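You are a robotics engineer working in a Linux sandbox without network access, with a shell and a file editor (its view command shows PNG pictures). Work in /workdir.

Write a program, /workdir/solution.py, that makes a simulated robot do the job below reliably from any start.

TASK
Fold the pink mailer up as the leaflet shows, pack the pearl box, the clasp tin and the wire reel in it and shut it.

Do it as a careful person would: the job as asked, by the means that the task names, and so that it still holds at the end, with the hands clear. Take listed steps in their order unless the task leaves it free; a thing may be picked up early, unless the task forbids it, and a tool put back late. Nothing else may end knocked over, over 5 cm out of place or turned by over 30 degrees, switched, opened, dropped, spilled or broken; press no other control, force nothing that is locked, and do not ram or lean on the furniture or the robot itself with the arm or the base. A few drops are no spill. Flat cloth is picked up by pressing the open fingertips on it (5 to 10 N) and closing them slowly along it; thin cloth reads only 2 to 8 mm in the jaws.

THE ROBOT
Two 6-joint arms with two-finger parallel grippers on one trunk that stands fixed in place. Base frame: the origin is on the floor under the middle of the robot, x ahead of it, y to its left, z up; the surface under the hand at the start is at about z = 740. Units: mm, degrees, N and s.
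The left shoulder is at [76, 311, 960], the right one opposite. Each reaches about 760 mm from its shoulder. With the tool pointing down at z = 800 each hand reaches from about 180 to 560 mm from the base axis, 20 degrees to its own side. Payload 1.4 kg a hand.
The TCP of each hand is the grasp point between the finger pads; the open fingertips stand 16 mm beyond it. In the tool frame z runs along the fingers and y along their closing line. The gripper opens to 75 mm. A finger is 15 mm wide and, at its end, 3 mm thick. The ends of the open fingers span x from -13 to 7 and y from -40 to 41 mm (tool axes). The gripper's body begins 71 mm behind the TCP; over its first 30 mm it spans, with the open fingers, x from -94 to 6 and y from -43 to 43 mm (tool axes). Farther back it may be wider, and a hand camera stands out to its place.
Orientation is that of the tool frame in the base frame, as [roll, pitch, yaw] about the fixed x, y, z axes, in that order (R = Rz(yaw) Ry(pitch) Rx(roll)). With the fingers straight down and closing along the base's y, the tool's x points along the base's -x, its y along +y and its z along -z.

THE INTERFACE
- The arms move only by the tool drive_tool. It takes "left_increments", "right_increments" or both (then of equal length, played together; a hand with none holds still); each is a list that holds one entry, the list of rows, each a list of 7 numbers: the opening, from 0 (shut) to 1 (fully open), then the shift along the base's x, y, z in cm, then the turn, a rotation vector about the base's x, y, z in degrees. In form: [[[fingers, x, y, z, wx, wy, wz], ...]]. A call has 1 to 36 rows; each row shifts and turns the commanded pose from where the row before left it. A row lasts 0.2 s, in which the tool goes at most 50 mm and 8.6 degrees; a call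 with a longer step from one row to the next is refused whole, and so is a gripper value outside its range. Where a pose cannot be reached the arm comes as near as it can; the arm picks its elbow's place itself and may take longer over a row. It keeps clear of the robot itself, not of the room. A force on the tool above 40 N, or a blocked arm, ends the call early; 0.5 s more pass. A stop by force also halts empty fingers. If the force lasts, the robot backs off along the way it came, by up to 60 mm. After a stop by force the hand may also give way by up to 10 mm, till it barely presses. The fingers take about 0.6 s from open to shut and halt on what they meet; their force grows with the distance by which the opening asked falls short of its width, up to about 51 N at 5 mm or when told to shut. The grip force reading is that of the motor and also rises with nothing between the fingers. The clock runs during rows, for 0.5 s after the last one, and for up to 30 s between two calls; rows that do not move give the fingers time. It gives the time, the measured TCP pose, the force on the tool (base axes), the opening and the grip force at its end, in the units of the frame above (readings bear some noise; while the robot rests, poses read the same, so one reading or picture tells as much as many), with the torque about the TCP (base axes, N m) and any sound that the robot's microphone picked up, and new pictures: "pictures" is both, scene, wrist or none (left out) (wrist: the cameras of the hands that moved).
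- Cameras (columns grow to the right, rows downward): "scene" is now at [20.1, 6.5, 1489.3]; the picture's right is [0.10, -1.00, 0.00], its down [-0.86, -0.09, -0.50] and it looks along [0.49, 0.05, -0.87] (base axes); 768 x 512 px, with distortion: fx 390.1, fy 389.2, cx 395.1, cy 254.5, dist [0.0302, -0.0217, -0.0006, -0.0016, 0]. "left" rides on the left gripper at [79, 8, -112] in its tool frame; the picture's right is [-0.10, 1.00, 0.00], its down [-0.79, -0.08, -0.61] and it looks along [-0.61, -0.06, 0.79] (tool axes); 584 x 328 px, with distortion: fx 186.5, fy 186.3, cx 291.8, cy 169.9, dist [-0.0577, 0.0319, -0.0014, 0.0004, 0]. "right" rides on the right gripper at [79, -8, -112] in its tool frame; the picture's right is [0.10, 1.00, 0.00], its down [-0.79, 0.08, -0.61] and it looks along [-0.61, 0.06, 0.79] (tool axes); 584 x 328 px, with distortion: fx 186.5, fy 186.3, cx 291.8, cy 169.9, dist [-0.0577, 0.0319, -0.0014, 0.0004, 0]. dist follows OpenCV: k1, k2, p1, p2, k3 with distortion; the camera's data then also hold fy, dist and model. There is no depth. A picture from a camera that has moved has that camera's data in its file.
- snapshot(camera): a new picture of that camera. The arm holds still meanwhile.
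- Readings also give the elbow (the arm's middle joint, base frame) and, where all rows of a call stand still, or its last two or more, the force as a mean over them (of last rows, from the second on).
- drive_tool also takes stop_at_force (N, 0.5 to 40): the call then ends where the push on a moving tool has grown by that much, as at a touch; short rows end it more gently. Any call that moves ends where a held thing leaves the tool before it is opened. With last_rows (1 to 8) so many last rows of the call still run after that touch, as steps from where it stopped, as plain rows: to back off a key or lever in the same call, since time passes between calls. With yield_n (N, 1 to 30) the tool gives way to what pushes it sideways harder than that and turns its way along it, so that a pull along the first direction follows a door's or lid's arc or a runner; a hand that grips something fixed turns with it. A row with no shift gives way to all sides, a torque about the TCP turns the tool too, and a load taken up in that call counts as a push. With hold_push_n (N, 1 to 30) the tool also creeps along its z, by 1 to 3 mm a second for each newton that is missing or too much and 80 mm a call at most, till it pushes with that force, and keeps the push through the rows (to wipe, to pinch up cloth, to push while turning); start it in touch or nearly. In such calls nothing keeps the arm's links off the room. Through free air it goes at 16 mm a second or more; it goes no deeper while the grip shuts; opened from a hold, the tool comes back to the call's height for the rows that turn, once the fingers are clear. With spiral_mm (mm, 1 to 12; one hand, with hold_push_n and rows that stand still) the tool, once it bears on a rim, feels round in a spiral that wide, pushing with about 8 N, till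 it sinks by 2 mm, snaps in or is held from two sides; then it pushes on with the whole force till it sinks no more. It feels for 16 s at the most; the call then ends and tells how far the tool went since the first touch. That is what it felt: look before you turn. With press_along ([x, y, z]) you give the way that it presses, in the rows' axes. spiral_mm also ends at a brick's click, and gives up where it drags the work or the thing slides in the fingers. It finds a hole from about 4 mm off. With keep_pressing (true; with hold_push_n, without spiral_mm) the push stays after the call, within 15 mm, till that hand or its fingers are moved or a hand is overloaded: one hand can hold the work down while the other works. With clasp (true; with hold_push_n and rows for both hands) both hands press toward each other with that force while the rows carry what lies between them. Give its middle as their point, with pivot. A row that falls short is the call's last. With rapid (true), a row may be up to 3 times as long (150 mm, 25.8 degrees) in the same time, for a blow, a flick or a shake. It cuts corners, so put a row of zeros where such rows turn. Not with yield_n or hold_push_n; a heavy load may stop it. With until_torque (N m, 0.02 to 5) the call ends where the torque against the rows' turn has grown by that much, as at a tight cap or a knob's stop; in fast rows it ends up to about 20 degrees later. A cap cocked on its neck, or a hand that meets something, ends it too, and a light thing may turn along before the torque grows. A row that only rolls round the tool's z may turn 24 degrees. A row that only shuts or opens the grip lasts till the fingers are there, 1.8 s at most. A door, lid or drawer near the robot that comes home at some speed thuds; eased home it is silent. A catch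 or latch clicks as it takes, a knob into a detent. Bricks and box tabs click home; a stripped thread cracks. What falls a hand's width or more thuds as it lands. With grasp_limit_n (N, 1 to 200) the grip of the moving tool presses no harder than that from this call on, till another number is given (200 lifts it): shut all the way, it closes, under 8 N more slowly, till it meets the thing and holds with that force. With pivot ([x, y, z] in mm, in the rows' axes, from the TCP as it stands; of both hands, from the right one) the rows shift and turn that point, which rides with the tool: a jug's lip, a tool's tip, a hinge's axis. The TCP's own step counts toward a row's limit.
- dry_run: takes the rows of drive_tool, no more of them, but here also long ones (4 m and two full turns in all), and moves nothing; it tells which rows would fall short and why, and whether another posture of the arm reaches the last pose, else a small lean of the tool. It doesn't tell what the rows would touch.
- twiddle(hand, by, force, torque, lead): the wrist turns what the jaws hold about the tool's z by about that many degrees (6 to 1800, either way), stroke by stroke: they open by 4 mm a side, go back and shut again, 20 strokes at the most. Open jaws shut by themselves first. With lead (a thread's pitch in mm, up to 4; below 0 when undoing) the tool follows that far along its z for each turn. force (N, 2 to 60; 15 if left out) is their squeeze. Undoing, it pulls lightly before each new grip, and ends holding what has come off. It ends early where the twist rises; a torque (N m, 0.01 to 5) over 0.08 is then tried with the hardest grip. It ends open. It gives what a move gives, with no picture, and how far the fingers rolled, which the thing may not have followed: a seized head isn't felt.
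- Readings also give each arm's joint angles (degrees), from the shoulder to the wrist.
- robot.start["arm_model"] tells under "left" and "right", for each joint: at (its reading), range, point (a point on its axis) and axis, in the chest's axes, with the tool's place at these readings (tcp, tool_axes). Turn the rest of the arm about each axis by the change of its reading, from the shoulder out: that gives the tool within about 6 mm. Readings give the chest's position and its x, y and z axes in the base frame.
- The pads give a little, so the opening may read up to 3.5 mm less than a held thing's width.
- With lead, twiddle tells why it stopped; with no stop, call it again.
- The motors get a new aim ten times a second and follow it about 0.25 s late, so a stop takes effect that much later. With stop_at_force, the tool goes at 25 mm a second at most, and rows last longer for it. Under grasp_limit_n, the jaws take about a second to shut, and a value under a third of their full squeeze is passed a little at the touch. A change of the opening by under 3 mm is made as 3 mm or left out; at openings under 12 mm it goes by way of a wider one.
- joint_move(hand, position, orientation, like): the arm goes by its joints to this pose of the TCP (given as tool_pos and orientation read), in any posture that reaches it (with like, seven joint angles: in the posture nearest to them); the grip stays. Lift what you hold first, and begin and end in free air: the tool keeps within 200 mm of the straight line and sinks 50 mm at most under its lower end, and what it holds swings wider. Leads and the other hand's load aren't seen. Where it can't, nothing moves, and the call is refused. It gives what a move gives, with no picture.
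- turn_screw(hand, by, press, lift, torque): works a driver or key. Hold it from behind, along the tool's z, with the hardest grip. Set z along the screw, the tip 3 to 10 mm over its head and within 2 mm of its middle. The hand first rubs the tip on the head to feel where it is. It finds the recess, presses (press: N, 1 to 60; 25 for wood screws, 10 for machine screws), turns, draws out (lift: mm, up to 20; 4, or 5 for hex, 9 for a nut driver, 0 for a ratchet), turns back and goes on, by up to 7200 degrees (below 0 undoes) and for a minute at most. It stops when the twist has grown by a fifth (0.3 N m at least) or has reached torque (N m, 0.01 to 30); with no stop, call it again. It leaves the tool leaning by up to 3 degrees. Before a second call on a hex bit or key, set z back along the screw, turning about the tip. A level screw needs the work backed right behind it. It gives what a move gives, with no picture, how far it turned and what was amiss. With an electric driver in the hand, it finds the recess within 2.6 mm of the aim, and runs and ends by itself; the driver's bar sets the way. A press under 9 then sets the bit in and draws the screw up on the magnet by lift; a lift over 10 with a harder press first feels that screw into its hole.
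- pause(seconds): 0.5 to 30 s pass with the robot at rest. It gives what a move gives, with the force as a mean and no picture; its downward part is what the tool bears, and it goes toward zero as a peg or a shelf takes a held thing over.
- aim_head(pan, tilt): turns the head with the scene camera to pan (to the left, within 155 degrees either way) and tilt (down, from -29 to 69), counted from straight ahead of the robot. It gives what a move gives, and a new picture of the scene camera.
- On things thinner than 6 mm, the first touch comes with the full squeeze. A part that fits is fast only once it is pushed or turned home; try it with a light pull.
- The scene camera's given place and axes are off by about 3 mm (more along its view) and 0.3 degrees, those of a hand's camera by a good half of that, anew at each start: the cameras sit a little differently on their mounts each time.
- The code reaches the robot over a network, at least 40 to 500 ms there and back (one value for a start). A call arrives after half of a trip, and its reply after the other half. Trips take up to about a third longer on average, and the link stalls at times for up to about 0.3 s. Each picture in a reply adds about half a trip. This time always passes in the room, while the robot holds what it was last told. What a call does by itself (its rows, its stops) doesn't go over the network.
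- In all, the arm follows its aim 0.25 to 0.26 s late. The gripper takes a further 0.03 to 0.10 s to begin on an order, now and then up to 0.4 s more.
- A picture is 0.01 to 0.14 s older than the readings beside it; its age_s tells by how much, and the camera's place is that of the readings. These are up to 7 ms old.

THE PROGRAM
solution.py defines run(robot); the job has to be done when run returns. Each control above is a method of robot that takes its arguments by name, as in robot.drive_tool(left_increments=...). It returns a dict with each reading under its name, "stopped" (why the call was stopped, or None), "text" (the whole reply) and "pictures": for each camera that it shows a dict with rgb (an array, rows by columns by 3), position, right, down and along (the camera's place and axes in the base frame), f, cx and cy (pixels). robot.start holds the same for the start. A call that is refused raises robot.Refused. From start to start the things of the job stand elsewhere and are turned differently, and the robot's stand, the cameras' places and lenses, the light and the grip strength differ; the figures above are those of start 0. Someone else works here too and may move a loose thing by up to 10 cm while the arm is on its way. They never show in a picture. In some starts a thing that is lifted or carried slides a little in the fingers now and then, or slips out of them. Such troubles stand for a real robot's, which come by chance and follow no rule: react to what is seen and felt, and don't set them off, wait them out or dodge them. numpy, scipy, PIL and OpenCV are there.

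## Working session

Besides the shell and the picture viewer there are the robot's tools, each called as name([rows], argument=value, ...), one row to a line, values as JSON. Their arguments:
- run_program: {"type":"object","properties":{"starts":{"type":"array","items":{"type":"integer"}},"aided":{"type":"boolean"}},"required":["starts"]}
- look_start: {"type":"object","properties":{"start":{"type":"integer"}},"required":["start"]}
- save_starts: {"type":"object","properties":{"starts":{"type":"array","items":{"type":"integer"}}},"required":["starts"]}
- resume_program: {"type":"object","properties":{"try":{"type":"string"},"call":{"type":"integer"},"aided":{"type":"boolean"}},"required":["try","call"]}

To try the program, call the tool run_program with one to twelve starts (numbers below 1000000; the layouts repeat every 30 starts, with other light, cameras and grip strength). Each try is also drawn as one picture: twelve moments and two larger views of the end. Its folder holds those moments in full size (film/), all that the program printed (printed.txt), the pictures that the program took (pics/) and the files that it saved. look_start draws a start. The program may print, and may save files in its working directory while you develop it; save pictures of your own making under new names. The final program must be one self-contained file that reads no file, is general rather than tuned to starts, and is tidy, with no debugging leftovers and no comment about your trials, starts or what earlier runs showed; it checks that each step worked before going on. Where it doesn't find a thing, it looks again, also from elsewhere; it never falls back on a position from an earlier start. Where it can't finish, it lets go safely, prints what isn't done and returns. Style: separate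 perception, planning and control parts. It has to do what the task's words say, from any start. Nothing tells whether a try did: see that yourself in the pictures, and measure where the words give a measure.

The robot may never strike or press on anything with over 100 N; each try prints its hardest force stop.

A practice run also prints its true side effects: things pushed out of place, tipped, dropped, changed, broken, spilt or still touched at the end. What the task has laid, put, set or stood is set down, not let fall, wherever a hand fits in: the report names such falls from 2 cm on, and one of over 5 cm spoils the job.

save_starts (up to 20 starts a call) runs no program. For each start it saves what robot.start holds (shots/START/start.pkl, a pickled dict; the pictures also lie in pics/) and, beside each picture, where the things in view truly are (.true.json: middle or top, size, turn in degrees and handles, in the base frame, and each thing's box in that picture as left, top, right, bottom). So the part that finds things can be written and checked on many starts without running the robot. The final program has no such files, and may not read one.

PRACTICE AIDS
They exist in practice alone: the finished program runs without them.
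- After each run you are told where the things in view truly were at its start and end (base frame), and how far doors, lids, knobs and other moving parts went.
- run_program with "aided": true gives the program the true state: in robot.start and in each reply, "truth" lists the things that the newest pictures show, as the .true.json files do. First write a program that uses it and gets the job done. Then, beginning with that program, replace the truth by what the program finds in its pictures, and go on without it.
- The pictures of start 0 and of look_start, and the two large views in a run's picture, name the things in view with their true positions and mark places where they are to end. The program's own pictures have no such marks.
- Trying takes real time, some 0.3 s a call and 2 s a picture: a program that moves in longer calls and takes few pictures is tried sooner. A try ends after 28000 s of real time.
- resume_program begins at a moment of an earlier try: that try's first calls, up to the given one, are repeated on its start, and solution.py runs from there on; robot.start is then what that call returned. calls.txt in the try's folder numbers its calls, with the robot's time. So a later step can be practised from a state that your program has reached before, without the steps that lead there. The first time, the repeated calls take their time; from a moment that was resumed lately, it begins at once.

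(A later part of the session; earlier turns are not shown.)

```bash
cd /workdir; ls; wc -l src/*; cat src/g_job.py
```

```text
__pycache__
dev
dev_081
geo0.py
ortho0.py
pics
runs
shots
solution.py
src
src_v0
src_v150
start0
   113 src/a_geom.py
   126 src/b_arm.py
   119 src/c_mailer.py
    85 src/d2_calibration.py
    77 src/d3_eyes.py
   302 src/d_perception.py
   599 src/e_planning.py
   271 src/f_control.py
   644 src/g_job.py
  2336 total
# ======================================================================================
# The job
# ======================================================================================

class Job:
    """The steps of the job. Each is checked with the cameras and repeated if it has not worked."""

    def __init__(self, robot):
        self.robot = robot
        self.motion = Motion(robot)
        self.hands = Hands(self.motion)
        self.eyes = Eyes(robot, self.motion.hands)
        self.packers = {}

    def steps(self):
        return [("finding the mailer and the three things", self.survey),
                ("clearing the space for the blank", self.clear_space),
                ("laying the blank square", self.lay_square),
                ("lifting the flaps off the table", self.lift_flaps),
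                ("folding the back wall up", self.fold_back_wall),
                ("folding the front wall up", self.fold_front_wall),
                ("folding the four ears in", self.fold_ears),
                ("rolling and locking the left side wall", lambda: self.lock_side(LEFT)),
                ("rolling and locking the right side wall", lambda: self.lock_side(RIGHT)),
                ("packing the three things", self.pack),
                ("shutting the lid", self.shut)]

    # ---- Looking and checking -------------------------------------------------------

    @property
    def mailer(self):
        return self.eyes.mailer

    @property
    def angles(self):
        return self.eyes.mailer.angles

    def look(self, expected=None, cameras=SIDES):
        self.eyes.look(expected, cameras)
        self.hands.frame = self.mailer.frame

    def confirm(self):
        """With a hand about to touch the mailer: makes sure that it has not been moved meanwhile."""
        if self.eyes.mailer_has_moved():
            raise Setback("the mailer has been moved")

    def attempt(self, action, expected, cameras=SIDES):
        """Tries an action, and looks at the creases that it should have changed."""
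        try:
            action()
        except Setback:
            self.hands.withdraw()
        self.look(expected, cameras)

    def work(self, action, expected, done, trouble, well=lambda: True, cameras=SIDES, tries=3):
        """Repeats an action till it is well done."""
        for _ in range(tries):
            self.attempt(action, expected, cameras)
            if done() and well():
                return
        if not done():
            raise Failure(trouble)

    def unchanged(self, *creases):
        return {name: self.angles[name] for name in creases}

    def survey(self):
        self.eyes.turn_head()
        for place in (clear_of_table, gate, clear_of_table):
            self.hands.rest(place)
            if self.eyes.survey():
                break
        else:
            raise Failure("the flat mailer is not to be seen")
        self.calibrate(FIRST_VIEWS)
        self.find(self.eyes.items)

    def calibrate(self, views):
        """Shows the blank to the hand cameras from several sides, to learn how the arms truly stand."""
        for _ in range(3):
            sightings = []
            for view in views:
                with suppress(Setback):
                    self.motion.travel({side: viewpoint(side, view) for side in SIDES}, rest=2, pictures="wrist")
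                    sightings += [self.eyes.mailer_sight(side, self.motion.reply) for side in SIDES]
            self.hands.rest(clear_of_table)
            before = self.mailer.frame
            self.look()
            if apart(before, self.mailer.frame) < 3:
                self.eyes.calibrate([self.eyes.mailer_sight(Eyes.SCENE)] + sightings)
                self.hands.frame = self.mailer.frame
                return
        raise Failure("the blank does not lie still")

    def find(self, items):
        """Looks for the items with one camera after another, and from other places, till all are seen."""
        for place, pan in ((clear_of_table, 0), (gate, 0), (clear_of_table, 25), (gate, -25)):
            self.hands.rest(place)
            if pan:
                self.eyes.turn_head(pan)
            for camera in (Eyes.SCENE,) + SIDES:
                items = items and self.eyes.spot(camera, items)
            if pan:
                self.eyes.turn_head()
            if not items:
                return
        raise Failure("not to be seen: " + ", ".join(item.name for item in items))

    # ---- Moving the items -----------------------------------------------------------

    def pick(self, side, item, planner):
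        """Takes an item off the table, after one more look at it from just above."""
        grasp = planner(self.motion[side].model, item)
        if grasp is None:
            raise Setback("the item is out of reach")
        goal = Goal(grasp.pose, OPEN_GAP)
        self.motion.travel({side: goal.shifted(z=70)})
        for _ in range(3):
            before = item.pose.p
            unseen = self.eyes.spot(side, [item]) and self.eyes.spot(Eyes.SCENE, [item])
            if unseen or np.linalg.norm(item.pose.p - before) > 30:
                raise Setback("the item has been moved")
            goal = goal.shifted(*item.pose.p - before)
            if np.linalg.norm(item.pose.p - before) < 10:
                break
            self.motion.move({side: [goal.shifted(z=70)]})
        self.motion.move({side: [goal.shifted(z=22)]})
        self.motion.land(side, goal)
        self.motion.set_gap({side: 0}, limit=30)
        self.motion.move({side: [goal.opened(0).shifted(z=45)]})
        self.check_grip(side, item)

    def holds(self, side, item):
        return abs(self.motion[side].gap - item.width + 2) < 6

    def check_grip(self, side, item):
        if not self.holds(side, item):
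            raise Setback("the item is not in the jaws")

    def set_down(self, side, item, spot):
        """Sets the held item on the table, pointing away from the arm's foot."""
        hand = self.motion[side]
        heading = heading_from(hand.model, spot)
        elevation = np.degrees(np.arcsin(-hand.goal.pose.R[2, 2]))
        goal = Goal(around_item(spot, pointing(heading, elevation), TABLE_Z))
        self.motion.travel({side: goal.shifted(z=45)})
        self.check_grip(side, item)
        self.motion.move({side: [goal.shifted(z=16)]})
        self.motion.land(side, goal.shifted(z=1))
        self.motion.set_gap({side: OPEN_GAP})
        self.motion.move({side: [goal.opened(OPEN_GAP).shifted(z=70)]})
        item.pose = on_table(*spot[:2], heading)

    def break_off(self, side, item):
        """After a setback with an item: puts it back if it is still held, and looks for it."""
        with suppress(Setback):
            self.motion.move({side: [Goal(self.motion[side].tip, self.motion[side].goal.gap).shifted(z=50)]})
            if self.holds(side, item):
                self.set_down(side, item, item.pose.p)
        self.find([item])

    def park(self, item, area):
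        """Sees to it that an item lies outside the area, and so that it can be taken for packing."""
        side = self.packers[item.name]
        model, others = self.motion[side].model, [other for other in self.eyes.items if other is not item]
        for _ in range(6):
            grasp = plan_packing_grasp(model, item)
            if room_from(area, item.pose.p) > 35 and grasp and grasp.cost < 25:
                return
            spot = plan_parking(model, item, others, area, self.eyes.table)
            if spot is None:
                break
            try:
                self.pick(side, item, plan_grasp)
                self.set_down(side, item, spot)
                self.find([item])
            except Setback:
                self.break_off(side, item)
        raise Failure(f"the {item.name} cannot be moved out of the way")

    def clear_space(self):
        self.packers = packing_hands(self.eyes.items)
        for item in self.eyes.items:
            self.park(item, working_area(self.mailer, self.eyes.table))

    def is_packed(self, item):
        x, y, _ = self.mailer.frame.inverse().apply(item.pose.p)
        return abs(x) < HALF_WIDTH - 15 and abs(y) < HALF_DEPTH - 10

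    def put_in(self, side, item):
        way = packing_way(side, item)
        self.hands.travel({side: way[0]})
        self.check_grip(side, item)
        self.confirm()
        self.hands.move(side, way[1:-1], speed=90)
        self.motion.land(side, way[-1].seen_from(self.mailer.frame))
        self.check_grip(side, item)
        gap = self.motion[side].gap + 9
        self.motion.set_gap({side: gap})
        item.pose = on_table(*self.mailer.frame.apply(way[-1].pose.p)[:2], yaw_of(self.mailer.frame) + 90)
        self.hands.move(side, [goal.opened(gap) for goal in way[-3:0:-1]])
        self.hands.rest(gate)
        self.eyes.spot(Eyes.SCENE, [item])

    def pack(self):
        for item in self.eyes.items:
            side = self.packers[item.name]
            for _ in range(6):
                if self.is_packed(item):
                    break
                try:
                    if plan_packing_grasp(self.motion[side].model, item) is None:
                        self.park(item, working_area(self.mailer, self.eyes.table))
                    self.pick(side, item, plan_packing_grasp)
                    self.put_in(side, item)
                except Setback:
                    self.break_off(side, item)
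                    self.hands.rest(gate)
                    self.look()
            if not self.is_packed(item):
                raise Failure(f"the {item.name} is not in the box")

    # ---- Moving the mailer ----------------------------------------------------------

    def slide(self, place, tolerance=12):
        """Drags the mailer by two flat panels till it lies at the place."""
        models = {side: self.motion[side].model for side in SIDES}
        for _ in range(12):
            target = short_of_leaflet(self.mailer, place, self.eyes.table)
            if apart(self.mailer.frame, target) < tolerance:
                return
            tracks = plan_slide(models, self.mailer, target, self.eyes.table)
            if tracks is None:
                break
            try:
                self.drag(tracks)
            except Setback:
                self.hands.withdraw()
            self.hands.rest(clear_of_table)
            self.look()
        raise Failure("the mailer cannot be slid into place")

    def drag(self, tracks):
        starts = {side: Goal(poses[0]) for side, poses in tracks.items()}
        self.motion.travel({side: start.shifted(z=70) for side, start in starts.items()})
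        self.confirm()
        self.motion.move({side: [start.shifted(z=6)] for side, start in starts.items()})
        self.motion.settle(*SIDES, tolerance=2)
        self.motion.move({side: dragging(poses) for side, poses in tracks.items()}, speed=70, keep_trim=True)
        ends = {side: Goal(Pose(self.motion[side].tip.p, start.pose.R)) for side, start in starts.items()}
        self.motion.move({side: [end.pushing(-5 * EZ), end.shifted(z=5), end.shifted(z=70)]
                          for side, end in ends.items()}, speed=80)

    def bring_to(self, place, tolerance=16):
        """Brings the mailer back to a place, by its front wall if that stands."""
        if self.angles["front wall"] < 70:
            self.slide(place, tolerance)
        elif apart(self.mailer.frame, place) > tolerance:
            self.take_front_wall(LEFT if self.mailer.frame.p[1] > place.p[1] else RIGHT, place)
            self.hands.let_go()
            self.hands.rest(gate)
            self.look()

    def lay_square(self):
        self.slide(square_place(self.eyes.table))
        self.calibrate(CLOSE_VIEWS)

    def hold_down(self, hold):
        self.hands.travel({hold.side: hold.way[0]})
        self.confirm()
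        self.hands.press_down(hold)

    def finish(self, side):
        """Takes the working hand away, and then the holding one."""
        self.hands.rest(gate, [side])
        self.hands.let_go()
        self.hands.rest(gate)

    # ---- Folding --------------------------------------------------------------------

    def lift_flaps(self):
        self.lift_flap(FRONT_PINCH, square_place(self.eyes.table), 18, 18)
        for pinch in HEM_PINCHES:
            self.lift_flap(pinch, square_place(self.eyes.table), 30)

    def lift_flap(self, pinch, place, tolerance, enough=16):
        def action():
            self.slide(place, tolerance)
            self.pinch_up(pinch)

        self.work(action, {pinch.name: enough + 2}, lambda: self.angles[pinch.name] > 12, f"the {pinch.name} stays flat",
                  lambda: self.angles[pinch.name] > enough, cameras=[pinch.side], tries=8)

    def pinch_up(self, pinch):
        side, hand = pinch.side, self.motion[pinch.side]
        self.hands.rest(clear_of_table, [OTHER[side]])
        self.hands.travel({side: pinch.start().shifted(z=60)})
        self.confirm()
        landed = self.seat_pinch(pinch)
        width = hand.gap + 2
        with suppress(Setback):
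            self.hands.move(side, [pinch.swung(landed, angle, width) for angle in pinch.SWING],
                            keep_trim=True, speed=32, rest=13)
        self.hands.move(side, pinch.release(landed, width, min(FULL_GAP, hand.gap + 12)), keep_trim=True, speed=80)

    def seat_pinch(self, pinch):
        """Shuts the jaws on the flap's edge; their gap shows if the inner one is behind the crease."""
        side, hand = pinch.side, self.motion[pinch.side]
        length = pinch.panel.length * cos(self.angles[pinch.name])
        inward = 0.7 * (pinch.panel.length - length)
        for tries_left in (2, 1, 0):
            start = pinch.start(inward)
            self.hands.move(side, [start.shifted(z=10)])
            self.motion.settle(side)
            self.hands.bear_on(side, pinch.landed(start))
            landed = self.hands.tip(side)
            shut = pinch.swung(landed, 0, pinch.span, share=0.8)
            self.hands.move(side, [replace(shut, gap=gap) for gap in np.linspace(pinch.gap, shut.gap, 9)],
                            keep_trim=True, rest=3, grasp_limit_n=pinch.SQUEEZE)
            behind = hand.gap + 1.5 - length
            if not (-4 < behind < 2.5 and tries_left):
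                return landed
            self.hands.move(side, [Goal(landed, pinch.gap)], keep_trim=True, rest=3)
            inward += min(4, pinch.BEHIND - behind)

    def fold_back_wall(self):
        self.work(self.lift_back_wall, {"back wall": 52, "lid": 3, "right lid wing": 0},
                  lambda: self.angles["back wall"] > 38, "the back wall does not rise")
< truncated lines 353-397 >
...  self.work(self.lift_front_wall, {"front wall": 42, **self.unchanged("back wall", "lid")},
                  lambda: self.angles["front wall"] > 30, "the front wall does not rise", tries=4)
        expected = {"front wall": 86, "left front ear": -14, "right front ear": -14}
        self.work(self.tip_front_wall, {**expected, **self.unchanged("back wall", "lid")},
                  lambda: self.angles["front wall"] > 72, "the front wall does not stay up",
                  lambda: self.angles["front wall"] > 84)

    def lift_front_wall(self, top=72):
        """Raises the front wall by its edge, far enough for a fingertip to get under it."""
        self.bring_to(WORK_PLACE)
        self.hold_down(FRONT_HOLD)
        rest = self.angles["front wall"]
        start = on_front_edge(max(12, rest - 3), rest).shifted(y=-18)
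        self.hands.approach(RIGHT, [start.shifted(z=70), start], 1.5)
        for angle in np.linspace(rest, top, 6):
            self.hands.push([on_front_edge(angle, rest)], speed=50, keep_trim=True)
            self.motion.settle(RIGHT, tolerance=3, tries=2, ignore=self.hands.frame.R @ vec(0, -cos(angle), sin(angle)))
        self.motion.wait(3)
        end = on_front_edge(top - 20, rest)
        self.hands.push([end, end.shifted(0, -22, -4), end.shifted(20, -25, 60)], speed=80)
        self.finish(RIGHT)

    def tip_front_wall(self, top=151):
        """Bends the front wall far inward, from where it springs back upright."""
        self.bring_to(WORK_PLACE)
        self.hold_down(FRONT_HOLD)
        rest = self.angles["front wall"]
        arc = [under_front_wall(angle, rest) for angle in np.linspace(rest, top, 10)]
        start = arc[0].shifted(y=-26)
        self.hands.approach(RIGHT, [start.shifted(30, 5, 75), start.shifted(z=25), start])
        self.hands.push(arc, speed=60)
        self.motion.settle(RIGHT)
        self.motion.wait(6)
        end = under_front_wall(80, 90)
        self.hands.push([under_front_wall(angle, 88) for angle in (135, 120, 105, 90)]
                        + [end.shifted(y=-15), end.shifted(40, -15, 60)], speed=80)
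        self.finish(RIGHT)

    def open_ears(self, side):
        return [end for end in (BACK, FRONT) if self.angles[f"{side} {end} ear"] < 72]

    def fold_ears(self):
        for side in SIDES:
            expected = {f"{side} {end} ear": 86 for end in (BACK, FRONT)}
            self.work(lambda: self.turn_ears_in(side), {**expected, **self.unchanged("back wall", "front wall", "lid")},
                      lambda: not self.open_ears(side), f"the {side} ears do not stay in")

    def turn_ears_in(self, side, top=152):
        self.bring_to(EAR_PLACE, 14)
        self.hold_down(SIDE_HOLDS[OTHER[side]])
        for end in (BACK, FRONT) if BACK in self.open_ears(side) else (FRONT,):
            wall = self.angles[end + " wall"]
            done = behind_ear(side, end, wall, 70, 90)
            self.hands.approach(side, way_behind_ear(side, end, wall, min(0, self.angles[f"{side} {end} ear"])))
            self.hands.push([behind_ear(side, end, wall, angle) for angle in (0, 20, 45, 70, 90, 110, 130, 140, top)],
                            speed=60)
            self.motion.settle(side, ignore=EZ)
            self.motion.wait(4)
            self.hands.push([behind_ear(side, end, wall, angle, 90) for angle in (130, 110, 90)]
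                            + [done, done.shifted(SIGN[side] * 70, -20, 50)], speed=80)
        self.finish(side)

    def side_stands(self, side):
        outer, top, inner = (self.angles[f"{side} {name}"] for name in HEM)
        return outer > 80 and outer + top + inner > 215

    def lock_side(self, side):
        hem = {name: angle for name, angle in locked_side(side).items() if "ear" not in name}
        expected = {**hem, "back wall": 90, "front wall": 90, **self.unchanged("lid", side + " lid wing")}
        self.motion.clicks = 0
        for _ in range(4):
            self.attempt(lambda: self.roll_side(side), expected)
            if self.side_stands(side) and self.motion.clicks < TABS:
                self.attempt(lambda: self.press_side(side), expected)
            if self.side_stands(side) and self.motion.clicks >= TABS:
                self.eyes.mailer = self.mailer.folded(locked_side(side))
                return
        raise Failure(f"the {side} side wall does not lock")

    def roll_side(self, side):
        self.bring_to(WORK_PLACE)
        self.hold_down(SIDE_HOLDS[OTHER[side]])
        outer, top, inner = (self.angles[f"{side} {name}"] for name in HEM)
        if outer < 70 and not self.side_stands(OTHER[side]):
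            for end in (BACK, FRONT):
                self.right_wall(side, end)
        if self.angles[side + " lid wing"] > 8:
            self.flatten_wing(side)
        way, goals = plan_roll(side, outer, top + inner)
        self.hands.approach(side, way, 1.2)
        self.hands.move(side, goals[:1], speed=40, keep_trim=True)
        self.hands.push(goals, speed=50)
        self.motion.settle(side)
        self.motion.wait(3)
        self.snap_tabs(side)
        free = rolled(side, 30 if self.motion.clicks >= TABS else 60)
        self.hands.move(side, [free], rest=3, keep_trim=True)
        self.hands.move(side, [free.backed(75), free.backed(75).shifted(SIGN[side] * 30, 0, 25)])
        self.finish(side)

    def snap_tabs(self, side):
        """Pinches the wall flat, then drags its inner half down with a light grip till the tabs click."""
        shut = rolled(side, 0)
        for grip in (8, 12, 6):
            self.hands.move(side, [shut.opened(gap) for gap in (26, 21, 16, 0)],
                            speed=40, keep_trim=True, rest=5, grasp_limit_n=200)
            if self.motion[side].gap < 4 * CARD and self.motion.clicks < TABS:
                self.motion.set_gap({side: 0}, limit=grip)
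                self.hands.move(side, [shut.pushing(24 * vec(0, sin(20), -cos(20)))], speed=40, keep_trim=True, rest=4)
                self.hands.move(side, [shut], speed=80, keep_trim=True)
            self.motion.set_gap({side: 30}, limit=200)
            if self.motion.clicks >= TABS:
                return
            self.motion.settle(side, tolerance=2)

    def press_side(self, side):
        """Pushes down on a wall that stands with its tabs at their slots."""
        top = on_wall_top(side)
        way = [top.shifted(SIGN[side] * 60, -15, 40), top.shifted(z=8)]
        self.hands.approach(side, way, 1.2)
        self.hands.bear_on(side, on_wall_top(side, 10))
        self.motion.wait(1)
        self.hands.move(side, [top], speed=60, keep_trim=True)
        self.hands.move(side, way[::-1])
        self.hands.rest(gate)

    def right_wall(self, side, end):
        """Nudges a wall almost upright, so that its ear lies where the side wall will close over it."""
        s, start, done = SIGN[side], righting(side, end, 60), righting(side, end, 74)
        clear, top = {BACK: ((s * 65, -15, 10), 86), FRONT: ((s * 20, -10, 60), 88)}[end]
        self.hands.approach(side, [start.shifted(*clear), start], 3)
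        self.hands.push([righting(side, end, angle) for angle in (70, top - 6)], speed=50)
        self.motion.settle(side)
        self.hands.move(side, [righting(side, end, top)], speed=20, keep_trim=True)
        self.motion.settle(side)
        self.hands.push([done, done.shifted(*clear)])
        self.hands.rest(gate, [side])

    def flatten_wing(self, side):
        """Bends a wing back out of the way of the hand that rolls the side wall."""
        self.hands.travel({side: before_wing(side, 45).backed(50)})
        self.hands.move(side, [before_wing(side, angle) for angle in (45, 15, -18)], speed=60)
        self.motion.settle(side, tolerance=2)
        self.motion.wait(2)
        self.hands.move(side, [before_wing(side, 20), before_wing(side, 20).backed(70)])

    # ---- Shutting -------------------------------------------------------------------

    def shut(self):
        wings = [side + " lid wing" for side in SIDES]
        self.look(self.unchanged("lid", "tuck", *wings))
        self.work(self.curl_tuck, {"lid": -3, "tuck": 47}, lambda: self.angles["tuck"] > 34, "the tuck stays straight")
        self.work(self.lower_wings_in, {"lid": 36, "tuck": 62, **dict.fromkeys(wings, 87)},
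                  lambda: lid_lean(self.mailer) > 26 and min(self.angles[name] for name in wings) > 62,
                  "the lid's wings do not stay inside")
        self.work(self.tuck_in, {"lid": 63, "tuck": 105},
                  lambda: lid_lean(self.mailer) > 52 and self.angles["tuck"] > 85, "the tuck does not go in")
        self.work(self.press_lid, {"lid": 90, "tuck": 88}, lambda: lid_lean(self.mailer) > 85, "the lid does not stay shut")
        self.hands.rest(clear_of_table)

    def take_front_wall(self, side, place):
        """Takes the box by its front wall, slides it to the place and holds it there."""
        open_grip = front_wall_grip(side, 36)
        self.hands.travel({side: open_grip.backed(70)})
        self.confirm()
        self.hands.move(side, [open_grip])
        self.motion.settle(side)
        self.motion.set_gap({side: 0}, limit=200)
        hold = Hold(side, front_wall_grip(side).pushing(-9 * EZ), [open_grip.backed(70), open_grip])
        self.hands.hold = hold
        self.carried_to(place)
        self.hands.move(side, [front_wall_grip(side)], speed=60)
        self.motion.settle(side)
        self.hands.move(side, [hold.goal], keep_trim=True)
        self.look()

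    def carried_to(self, place):
        """Notes that the box goes to a place, and with it what it holds."""
        shift = place @ self.mailer.frame.inverse()
        for item in filter(self.is_packed, self.eyes.items):
            item.pose = shift @ item.pose
        self.eyes.mailer, self.hands.frame = self.mailer.placed(place), place

    def curl_tuck(self, top=106, lean=-25):
        """Gives the tuck a set, with the lid leaning back so that it keeps none itself."""
        self.take_front_wall(LEFT, CURLING_PLACE)
        self.hands.approach(RIGHT, way_onto_tuck(lid_lean(self.mailer), self.angles["tuck"]), 1.2)
        self.motion.set_gap({RIGHT: 0}, limit=200)
        self.hands.push([curling(lean * share, top * share, loaded=True) for share in np.linspace(0, 1, 8)[1:]], speed=70)
        self.motion.settle(RIGHT, tolerance=2)
        self.motion.wait(3)
        way_back = [curling(*stage) for stage in ((0.8 * lean, 0.8 * top), (-10, 66), (5, 56), (12, 50), (4, 41), (3, 44))]
        self.hands.push(way_back + [way_back[-1].opened(30), way_back[-1].opened(30).backed(85)], speed=70)
        self.finish(RIGHT)

    def lower_wings_in(self, low=37):
        """Both hands fold the wings in and lower the lid by them; then one hand takes it on down."""
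        self.bring_to(CURLING_PLACE, 25)
        lean, wings = lid_lean(self.mailer), {side: max(3, self.angles[side + " lid wing"]) for side in SIDES}
        starts = {side: wing_grip(side, wings[side], lean, 48) for side in SIDES}
        self.hands.travel({side: start.backed(42) for side, start in starts.items()})
        self.confirm()
        self.hands.move_both({side: [start] for side, start in starts.items()}, speed=80)
        self.motion.settle(*SIDES, tolerance=1.5)
        self.motion.set_gap(dict.fromkeys(SIDES, 0), limit=200)
        if min(self.motion[side].gap for side in SIDES) < CARD / 3:
            raise Setback("a wing is not in the jaws")
        self.motion.move({side: folding_wing(side, wings[side], lean, self.mailer.frame) for side in SIDES}, speed=70)
        self.carried_to(WORK_PLACE)
        self.motion.settle(*SIDES, tolerance=2, tries=1)
        self.hands.move_both({side: [wing_grip(side, WING_IN, angle, down=1.5) for angle in (20, 28, low)]
                              for side in SIDES}, speed=50, rest=2)
        self.hands.move(LEFT, [wing_grip(LEFT, WING_IN, low, down=2.5)], keep_trim=True)
        self.leave_wing(RIGHT, low)
        self.look({"lid": low - 4, **self.unchanged("tuck"), "left lid wing": 90, "right lid wing": 87}, [RIGHT])
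        ridge = on_ridge(lid_lean(self.mailer))
        self.hands.approach(RIGHT, [ridge.shifted(70, -10, 30), ridge.shifted(z=22), ridge.shifted(z=8)], 1.2)
        self.hands.move(RIGHT, [ridge.pushing(-3 * EZ)], speed=30, keep_trim=True)
        self.leave_wing(LEFT, low)
        self.hands.move(RIGHT, [on_ridge(angle, 3) for angle in (42, 50, 58)], speed=30, keep_trim=True, rest=15)
        self.hands.move(RIGHT, [on_ridge(56), on_ridge(50).shifted(z=4), on_ridge(38).shifted(z=25)], speed=25)
        self.hands.rest(gate)

    def leave_wing(self, side, lean):
        slack = wing_grip(side, 90, lean)
        self.hands.move(side, [slack, slack.opened(12)], rest=2)
        out = slack.opened(12).backed(28)
        self.hands.move(side, [out, out.shifted(SIGN[side] * 45, 0, 25)], speed=60)
        self.hands.rest(gate, [side])

    def tuck_in(self):
        lean, tuck = lid_lean(self.mailer), self.angles["tuck"]
        start, hold = astride_ridge(lean, tuck, wide=True), backstop()
        self.hands.travel({LEFT: hold.way[0], RIGHT: start.shifted(85, -10, 40)})
        self.confirm()
        self.hands.move_both({LEFT: hold.way[1:], RIGHT: [start.shifted(z=35), start.shifted(z=8)]})
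        self.motion.settle(*SIDES)
        self.hands.hold = hold
        stages = curling_in(lean, tuck)
        for stage in stages:
            self.hands.push([stage], speed=30, keep_trim=True)
        self.motion.settle(RIGHT, tolerance=3, tries=2)
        self.look()
        if np.linalg.norm(self.hands.tip(RIGHT).p - stages[-1].pose.p) > 16:
            raise Setback("the box has slid from under the jaws")
        self.hands.push([astride_ridge(60, 120, 3.8, 1.2), astride_ridge(76, 113, 4.5)], speed=30, keep_trim=True)
        self.motion.settle(RIGHT, tolerance=2, tries=2)
        self.hands.push([off_tuck(80, 5.5)], speed=40, keep_trim=True, rest=12)
        self.hands.move(RIGHT, [off_tuck(68), off_tuck(68).shifted(z=70)], speed=50)
        self.finish(RIGHT)

    def press_lid(self):
        start = on_lid(lid_lean(self.mailer))
        self.hands.approach(RIGHT, [start.shifted(60, -10, 45), start.shifted(z=35), start.shifted(z=8)])
        self.hands.move(RIGHT, [on_lid(*stage) for stage in ((max(lid_lean(self.mailer), 72), 2), (82, 3), (92, 6), (92, 12))],
                        speed=30, keep_trim=True, rest=20)
        self.hands.move(RIGHT, [on_lid(92), on_lid(90).shifted(z=50)], speed=30)
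        self.hands.rest(gate)


def run(robot):
    job = Job(robot)
    steps = job.steps()
    for index, (_, step) in enumerate(steps):
        try:
            step()
        except (Failure, Setback, robot.Refused) as trouble:
            with suppress(robot.Refused):
                job.hands.withdraw()
            print(f"Stopped: {trouble}. Not done: " + "; ".join(name for name, _ in steps[index:]) + ".")
            return
    print("The mailer is folded, packed and shut.")
```

```bash
cd /workdir; cat src/f_control.py; sed -n 350,400p src/g_job.py
```

```text
# ======================================================================================
# Control
# ======================================================================================

class Hand:
    """State of one arm: what it was last told and what it last read."""

    MOST_LAG, MOST_TWIST = 91.0, 17.3    # aimed farther off than this, an arm counts as blocked

    def __init__(self, side, reply):
        self.side = side
        self.model = ArmModel(side)
        self.read(reply)
        self.aim, self.trim = self.q.copy(), np.zeros(6)
        self.goal = Goal(self.tip, self.gap)

    def read(self, reply):
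        orientation = Rotation.from_euler("xyz", reply[self.side + "_orientation"], degrees=True)
        self.tcp = Pose(vec(*reply[self.side + "_tool_pos"]), orientation.as_matrix())
        self.q = self.model.read_joints(self.tcp)
        self.gap = min(reply[self.side + "_finger_gap"], FULL_GAP)
        self.force = -vec(*reply[self.side + "_force"])
        self.torque = -1000 * vec(*reply[self.side + "_wrist_torque"])

    @property
    def tip(self):
        return self.model.tip(self.q - UNSEEN_FLEX * (self.aim - self.q))

    def forget_aim(self, loaded=False):
        """After a stop the arm is aimed where it stands; after falling short, where its load shows."""
        slopes = self.model.jacobian(self.q, self.tcp.p)
        wind_up = (np.degrees(slopes[:3].T @ self.force) + slopes[3:].T @ self.torque) / JOINT_STIFFNESS
        self.aim, self.trim = self.q + wind_up * loaded, np.zeros(6)
        self.goal = Goal(self.tip, self.goal.gap)

    def strain(self, q, aim):
        """The lag of an arm at q behind an aim, as a share of what is allowed."""
        lag = self.model.read_tcp(q).inverse() @ self.model.read_tcp(aim)
        return max(np.linalg.norm(lag.p) / self.MOST_LAG, np.linalg.norm(turn_vector(lag.R)) / self.MOST_TWIST)

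    def aim_for(self, goal, trim=0.0):
        """The joint aims at which the arm rests at the goal with the goal's force."""
        q = self.model.joints(goal.pose)
        lead = trim + (1 + UNSEEN_FLEX) * self.model.wind_up(q, goal.force, goal.pose.apply(goal.contact))
        return np.clip(q + lead / max(1.0, self.strain(q, q + lead)), JOINT_LOW + 2, JOINT_HIGH - 2)


class Motion:
    """Moves the two soft arms along goals for their true fingertips."""

    ROW_TIME, MAX_ROWS = 0.2, 36

    def __init__(self, robot):
        self.robot = robot
        self.hands = {side: Hand(side, robot.start) for side in SIDES}
        self.reply, self.clicks = robot.start, 0

    def __getitem__(self, side):
        return self.hands[side]

    def _rows(self, hand, aims):
        """Rows of drive_tool that lead through these (joint aim, gap) pairs."""
        rows, before = [], hand.model.read_tcp(hand.aim)
        for q, gap in aims:
            after = hand.model.read_tcp(q)
            shift, spin = after.p - before.p, turn_vector(after.R @ before.R.T)
            parts = int(max(np.linalg.norm(shift) / 48, np.linalg.norm(spin) / 8.4)) + 1
            rows += [[float(v) for v in (gap / FULL_GAP, *shift / parts / 10, *spin / parts)]] * parts
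            before = after
        return rows

    def _read(self):
        for hand in self.hands.values():
            hand.read(self.reply)
        self.clicks += (self.reply.get("heard") or "").count("click")

    def wait(self, seconds):
        self.reply = self.robot.pause(seconds=seconds)
        self._read()

    def _play(self, aims, rest=0, **options):
        rows = {side: self._rows(self[side], aims[side]) for side in aims}
        count = max(len(r) for r in rows.values()) + rest
        for side, r in rows.items():
            r += [[r[-1][0]] + [0.0] * 6] * (count - len(r))
            self[side].aim = aims[side][-1][0]
        for first in range(0, count, self.MAX_ROWS):
            self.reply = self.robot.drive_tool(
                **{side + "_increments": [r[first:first + self.MAX_ROWS]] for side, r in rows.items()},
                **options)
            self._read()
            stopped = self.reply["stopped"]
            if stopped and "left the tool" in stopped:
                return self._go_on(aims, first + int(re.search(r"\d+", stopped)[0]), rest, **options)
            halted = [side for side in SIDES if stopped or side + " hand out of reach" in self.reply["text"]]
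            for side in halted:
                self[side].forget_aim(loaded=not stopped)
            if halted:
                raise Setback(stopped or "a pose is out of reach")

    def _go_on(self, aims, done, rest, **options):
        """Card that springs away from the fingers stops the robot; this takes up the rest of the way."""
        remaining = {}
        for side, hand in self.hands.items():
            path = aims.get(side, [(hand.aim, hand.goal.gap)])
            remaining[side], hand.aim = path[min(done, len(path) - 1):], hand.q
        self._play(remaining, rest, **options)

    def move(self, paths, speed=120.0, rest=0, keep_trim=False, **options):
        """Leads the hands along straight lines through lists of goals, in step with each other."""
        stages = {side: [] for side in paths}
        for index in range(max(len(goals) for goals in paths.values())):
            legs = {side: (self[side].goal, goals[min(index, len(goals) - 1)]) for side, goals in paths.items()}
            count = int(max(a.distance(b) for a, b in legs.values()) / (speed * self.ROW_TIME)) + 1
            for side, (a, b) in legs.items():
                stages[side] += [a.towards(b, (k + 1) / count) for k in range(count)]
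                self[side].goal = b
        aims = {}
        for side, goals in stages.items():
            hand, old_trim = self[side], self[side].trim
            if not keep_trim:
                last_leg = hand.aim_for(goals[-1]) - (hand.aim_for(goals[-3]) if len(goals) > 2 else hand.aim - old_trim)
                hand.trim = JOINT_FRICTION * np.tanh(last_leg / 0.5)
            trims = np.linspace(old_trim, hand.trim, len(goals) + 1)[1:]
            aims[side] = [(hand.aim_for(goal, trim), goal.gap) for goal, trim in zip(goals, trims)]
        self._play(aims, rest, **options)

    def travel(self, goals, **options):
        """Takes the hands through free air to one goal each, joint by joint."""
        for _ in range(3):
            self._swing(goals, **options)
            astray = [side for side in goals if np.abs(self[side].aim - self[side].q).max() > 1.2]
            for side in astray:
                self[side].forget_aim()
            if not astray:
                return

    def _swing(self, goals, **options):
        ends = {side: self[side].aim_for(goal) for side, goal in goals.items()}
        count = int(max(np.linalg.norm((ends[side] - self[side].aim) * vec(1.4, 1.4, 1.3, 1.2, 1, 1))
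                        for side in goals) / 7) + 2
        shares = np.linspace(0, 1, count + 1)[1:]
        shares = (shares + shares ** 2 * (3 - 2 * shares)) / 2
        aims = {}
        for side, goal in goals.items():
            hand, way = self[side], ends[side] - self[side].aim
            hand.goal, hand.trim = goal, JOINT_FRICTION * np.tanh(way / 0.5)
            aims[side] = [(hand.aim + s * (way + hand.trim), goal.gap) for s in shares]
        self._play(aims, **options)

    def settle(self, *sides, tolerance=1.2, tries=3, ignore=None):
        """Trims the aims till the fingertips are at their goals, but for the direction `ignore`."""
        for _ in range(tries):
            aims = {}
            for side in sides:
                hand = self[side]
                tip, goal = hand.tip, hand.goal.pose
                miss, twist = goal.p - tip.p, turn_vector(goal.R @ tip.R.T)
                if ignore is not None:
                    miss = miss - ignore * (miss @ ignore)
                step = hand.model.joints(Pose(tip.p + miss, goal.R)) - hand.model.joints(tip)
                step /= max(1.0, np.abs(step).max() / 4)
                if (max(np.linalg.norm(miss), np.linalg.norm(twist)) > tolerance
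                        and hand.strain(hand.q, hand.aim + step) < 1.06):
                    hand.trim = hand.trim + step
                    aims[side] = [(hand.aim + step / 2, hand.goal.gap), (hand.aim + step, hand.goal.gap)]
            if not aims:
                return
            self._play(aims)

    def land(self, side, goal):
        """Goes the last bit from where the hand truly is, making up for its sag."""
        hand = self[side]
        hand.goal = replace(hand.goal, pose=hand.tip)
        hand.trim = hand.aim - hand.aim_for(hand.goal)
        self.move({side: [goal]}, speed=30, keep_trim=True)

    def set_gap(self, gaps, limit=None):
        """Opens or shuts the fingers where the hands stand, and waits for them."""
        for side, gap in gaps.items():
            self[side].goal = replace(self[side].goal, gap=gap)
        options = {} if limit is None else {"grasp_limit_n": limit}
        self._play({side: [(self[side].aim, gap)] for side, gap in gaps.items()}, rest=3, **options)


class Hands:
    """Both hands at work on the mailer, with goals given in its frame."""

    STUCK = 22.0

    def __init__(self, motion):
        self.motion, self.frame, self.hold = motion, WORK_PLACE, None

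    def tip(self, side):
        return self.frame.inverse() @ self.motion[side].tip

    def move_both(self, paths, **options):
        self.motion.move({side: [goal.seen_from(self.frame) for goal in goals]
                          for side, goals in paths.items()}, **options)

    def move(self, side, goals, **options):
        self.move_both({side: goals}, **options)

    def travel(self, goals):
        self.motion.travel({side: goal.seen_from(self.frame) for side, goal in goals.items()})

    def approach(self, side, way, tolerance=2.0):
        """Travels to the first goal of a way and follows the rest of it."""
        self.travel({side: way[0]})
        self.move(side, way[1:])
        self.motion.settle(side, tolerance=tolerance)

    def rest(self, place, sides=SIDES):
        """Takes to their resting places those hands that are not there yet."""
        goals = {side: place(side).opened(self.motion[side].goal.gap) for side in sides
                 if np.linalg.norm(self.motion[side].tip.p - place(side).pose.p) > 20}
        if goals:
            self.motion.travel(goals)

    def bear_on(self, side, goal):
        """Touches down gently before it presses with the goal's force."""
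        self.move(side, [goal.pushing(2 * unit(goal.force))], speed=30, keep_trim=True)
        self.move(side, [goal], speed=70, keep_trim=True)

    def press_down(self, hold):
        """Lands the hand that hovers at the start of the hold's way."""
        self.move(hold.side, hold.way[1:])
        self.motion.settle(hold.side, tolerance=2)
        self.hold = hold
        self.bear_on(hold.side, hold.goal)

    def push(self, goals, **options):
        """Moves the free hand, with the holding one braced against its force, unless it sticks."""
        holder, side = self.hold.side, OTHER[self.hold.side]
        for part in np.array_split(goals, (len(goals) + 2) // 3):
            self.move_both({side: part, holder: [bracing(self.hold, goal) for goal in part]}, **options)
            if np.linalg.norm(self.tip(side).p - part[-1].pose.p) > self.STUCK:
                raise Setback("the card does not give way")

    def push_harder(self, side, progress, enough, step=0.7, most=15):
        """Adds to a hand's force bit by bit, till the card has yielded enough or is about to."""
        hand, before = self.motion[side], progress(self.tip(side))
        for _ in np.arange(0, most, step):
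            now = progress(self.tip(side))
            if now + 1.5 * (now - before) > enough:
                return
            harder, before = hand.goal.pushing(hand.goal.force + step * unit(hand.goal.force)), now
            self.motion.move({side: [harder]}, keep_trim=True, rest=5)

    def let_go(self):
        hold, self.hold = self.hold, None
        slack = Goal(Pose(self.tip(hold.side).p, hold.goal.pose.R))
        self.move(hold.side, [slack, slack.opened(hold.way[-1].gap)], speed=100, rest=2)
        self.move(hold.side, hold.way[::-1], speed=100)

    def withdraw(self):
        """After a setback: eases off, draws the hands back the way that they point, and rests them."""
        holder = self.hold and self.hold.side
        for side in sorted(SIDES, key=lambda s: s == holder):
            hand = self.motion[side]
            slack = Goal(hand.tip, min(FULL_GAP, hand.gap + 14) * (hand.gap > 1))
            with suppress(Setback):
                if side == holder:
                    self.let_go()
                elif np.linalg.norm(slack.pose.p - self.frame.p) < 400:
                    self.motion.move({side: [slack]}, rest=2)
                    self.motion.move({side: [slack.backed(25).shifted(z=5), slack.backed(75).shifted(z=30)]})
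            with suppress(Setback):
                self.rest(gate, [side])


        self.motion.wait(5)
        free = lifting(sprung, 3, 24)
        self.hands.push([lifting(angle, rest=sprung) for angle in (90, 75)]
                        + [free.opened(0), free, free.backed(50)], speed=70)
        self.finish(RIGHT)

    def tip_back_wall(self, top):
        """Bends the back wall far forward, from where it springs back upright."""
        self.slide(TIPPING_PLACE, 16)
        self.hands.rest(gate)
        self.hold_down(BACK_HOLD)
        rest = self.angles["back wall"]
        self.hands.approach(RIGHT, way_behind_back_wall(rest))
        self.hands.move(RIGHT, [behind_back_wall(angle, rest) for angle in np.linspace(rest, 106, 5)], speed=60)
        self.motion.settle(RIGHT, tolerance=2)
        self.hands.move(RIGHT, [behind_back_wall(angle, rest) for angle in np.linspace(115, 151, 5)], speed=60)
        self.hands.push_harder(RIGHT, back_wall_under, top)
        self.motion.wait(6)
        self.hands.move(RIGHT, [behind_back_wall(angle, 88) for angle in (135, 120, 105, 90)]
                        + way_behind_back_wall(86)[::-1], speed=80)
        self.finish(RIGHT)

    def fold_front_wall(self):
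        self.work(self.lift_front_wall, {"front wall": 42, **self.unchanged("back wall", "lid")},
                  lambda: self.angles["front wall"] > 30, "the front wall does not rise", tries=4)
        expected = {"front wall": 86, "left front ear": -14, "right front ear": -14}
        self.work(self.tip_front_wall, {**expected, **self.unchanged("back wall", "lid")},
                  lambda: self.angles["front wall"] > 72, "the front wall does not stay up",
                  lambda: self.angles["front wall"] > 84)

    def lift_front_wall(self, top=72):
        """Raises the front wall by its edge, far enough for a fingertip to get under it."""
        self.bring_to(WORK_PLACE)
        self.hold_down(FRONT_HOLD)
        rest = self.angles["front wall"]
        start = on_front_edge(max(12, rest - 3), rest).shifted(y=-18)
        self.hands.approach(RIGHT, [start.shifted(z=70), start], 1.5)
        for angle in np.linspace(rest, top, 6):
            self.hands.push([on_front_edge(angle, rest)], speed=50, keep_trim=True)
            self.motion.settle(RIGHT, tolerance=3, tries=2, ignore=self.hands.frame.R @ vec(0, -cos(angle), sin(angle)))
        self.motion.wait(3)
        end = on_front_edge(top - 20, rest)
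        self.hands.push([end, end.shifted(0, -22, -4), end.shifted(20, -25, 60)], speed=80)
        self.finish(RIGHT)

    def tip_front_wall(self, top=151):
        """Bends the front wall far inward, from where it springs back upright."""
        self.bring_to(WORK_PLACE)
        self.hold_down(FRONT_HOLD)
        rest = self.angles["front wall"]
        arc = [under_front_wall(angle, rest) for angle in np.linspace(rest, top, 10)]
```

```bash
cd /workdir; cat src/d3_eyes.py; cat dev/build.sh; cat dev/ed.py; cat src/a_geom.py | head -40
```

```text
class Eyes:
    """Takes the pictures, and keeps what they have shown of the table, the mailer and the items."""

    SCENE, TILT = "scene", 55

    def __init__(self, robot, hands):
        self.robot, self.hands = robot, hands
        self.calibration = Calibration({side: hand.model for side, hand in hands.items()})
        self.table = self.mailer = self.backdrop = None
        self.items = things_to_pack()

    def turn_head(self, pan=0):
        self.robot.aim_head(pan=pan, tilt=self.TILT)

    def sight(self, camera, reply=None):
        """A picture, placed as the calibration has it, with the robot's own parts masked."""
        picture = Picture((reply or self.robot.snapshot(camera=camera))["pictures"][camera])
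        placing = len(self.calibration.placings)
        if camera == self.SCENE:
            sighting = Sighting(None, None, picture.camera, picture, placing)
            picture.hide([TRUNK])
        else:
            hand = self.hands[camera]
            sighting = Sighting(camera, hand.q, hand.tcp.inverse() @ picture.camera, picture, placing)
        picture.camera = self.calibration.camera(sighting)
        for side, hand in self.hands.items():
            picture.hide(hand.model.bodies(hand.q, hand.gap, 3)[:3] if side == camera
                         else hand.model.bodies(hand.q, hand.gap, 8))
        return sighting

    def mailer_sight(self, camera, reply=None):
        """As sight, with the items and the leaflet's pink drawings masked as well."""
        sighting = self.sight(camera, reply)
        sighting.picture.hide([padded(item.corners(), 4) for item in self.items if item.pose])
        if camera == self.SCENE:
            sighting.picture.clear[self.backdrop] = 0
        return sighting

    def survey(self):
        """Finds the table and the flat blank; says whether the blank is in view."""
        picture = self.sight(self.SCENE).picture
        self.table = find_table(picture)
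        foot = picture.project(vec(self.table.leaflet + 5, 0, TABLE_Z))[1]
        pink = cv2.dilate((picture.pink > 0.3).astype(np.uint8), np.ones((5, 5), np.uint8)) > 0
        self.backdrop = pink & (np.arange(len(pink)) < foot)[:, None]
        picture.clear[self.backdrop] = 0
        self.mailer = search_mailer(picture, Mailer(None), range(0, 360, 30))
        return self.mailer is not None and mismatch(mailer_view(picture, self.mailer), self.mailer) < 0.2

    def calibrate(self, sightings):
        """Learns from sightings of the blank where it now lies."""
        self.calibration.placings.append(self.mailer.frame)
        self.calibration.learn(sightings)
        self.mailer = self.mailer.placed(self.calibration.placings[-1])

    def look(self, expected=None, cameras=()):
        """Finds the mailer again, and measures the creases for which new angles are expected."""
        scene, creases = self.mailer_sight(self.SCENE).picture, list(expected or ())
        guesses = [self.mailer.folded(expected), self.mailer] if expected else [self.mailer]
        mailer = locate_mailer(scene, guesses, creases)
        views = [mailer_view(scene, mailer)]
        if creases:
            close = [mailer_view(self.mailer_sight(side).picture, mailer, 100, 2) for side in cameras]
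            mailer = measure_creases(views + close, mailer, guesses, creases)
        self.mailer = fit_mailer(views, mailer, grains=(2, 1))

    def mailer_has_moved(self):
        return has_moved(self.mailer_sight(self.SCENE).picture, self.mailer)

    def spot(self, camera, items):
        """Notes where a new picture shows the items; gives back those that it does not show."""
        poses = find_items(self.sight(camera).picture, items, self.table)
        for item in items:
            item.pose = poses.get(item.name, item.pose)
        return [item for item in items if item.name not in poses]


# usage: build.sh [final | dev [RUN_START STEP]]
cd /workdir
cat src/a_geom.py src/b_arm.py src/c_mailer.py src/d_perception.py src/d2_calibration.py src/d3_eyes.py src/e_planning.py src/f_control.py src/g_job.py > /tmp/final.py
if [ "$1" = final ]; then cp /tmp/final.py solution.py; else
python3 - "$@" <<'P'
import sys,pickle,glob,os
a=sys.argv[1:]; st=None
if len(a)>2:
    L=pickle.load(open(glob.glob(f'/workdir/runs/{a[1]}/log.pkl')[0],'rb')); n,st=L['states'][int(a[2])]; print('resume try',a[1],'call',n)
at=None
if 'AT' in os.environ:
    import base64,zlib
    e=[e for e in L['log'] if e['n']==int(os.environ['AT'])][0]; at=base64.b64encode(zlib.compress(pickle.dumps({k:e[k] for k in('n','aim','goal','mailer','frame','items','ang')}))).decode(); print('  but at call',e['n'])
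open('/workdir/solution.py','w').write(open('/tmp/final.py').read()+f"\nAT={at!r}\nSTATE={st!r}\nUNTIL={os.environ.get('UNTIL','99')}\nTRACE={os.environ.get('TRACE','()')}\n"+open('/workdir/dev/wrap.py').read()+(open(os.environ['EXP']).read() if 'EXP' in os.environ else ''))
P
fi
python3 -m py_compile solution.py; wc -l /tmp/final.py
def sub(f,a,b):
    s=open(f).read(); assert s.count(a)==1,(f,a,s.count(a)); open(f,'w').write(s.replace(a,b))
def cut(f,a,b,new=''):
    s=open(f).read(); i=s.index(a); j=s.index(b,i); open(f,'w').write(s[:i]+new+s[j:])
A,B,M,D,K,Y,P,C,J=['/workdir/src/'+f for f in ('a_geom.py','b_arm.py','c_mailer.py','d_perception.py','d2_calibration.py','d3_eyes.py','e_planning.py','f_control.py','g_job.py')]
W='/workdir/dev/wrap.py'
"""Folds a roll-end mailer from its flat blank, packs three things in it and shuts it.

Parts: geometry and models, perception, planning, control, and the job itself.
Units are mm, degrees and N. The mailer's own frame has X to the right of someone
who faces its front wall, Y towards the lid and Z up from the table.
"""
import re
from contextlib import suppress
from dataclasses import dataclass, field, replace
from itertools import product

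import cv2
import numpy as np
from scipy.ndimage import map_coordinates
from scipy.optimize import least_squares
from scipy.spatial.transform import Rotation

TABLE_Z = 740.0
LEFT, RIGHT = "left", "right"
SIDES = (LEFT, RIGHT)
SIGN = {LEFT: -1, RIGHT: 1}
OTHER = {LEFT: RIGHT, RIGHT: LEFT}
EX, EY, EZ = np.eye(3)


class Failure(Exception):
    """A step of the job cannot be finished."""


class Setback(Exception):
    """A move was cut short, or the work is not where it was; the step may be tried again."""


# ======================================================================================
# Geometry
# ======================================================================================

def vec(*values):
    return np.array(values, float)
```

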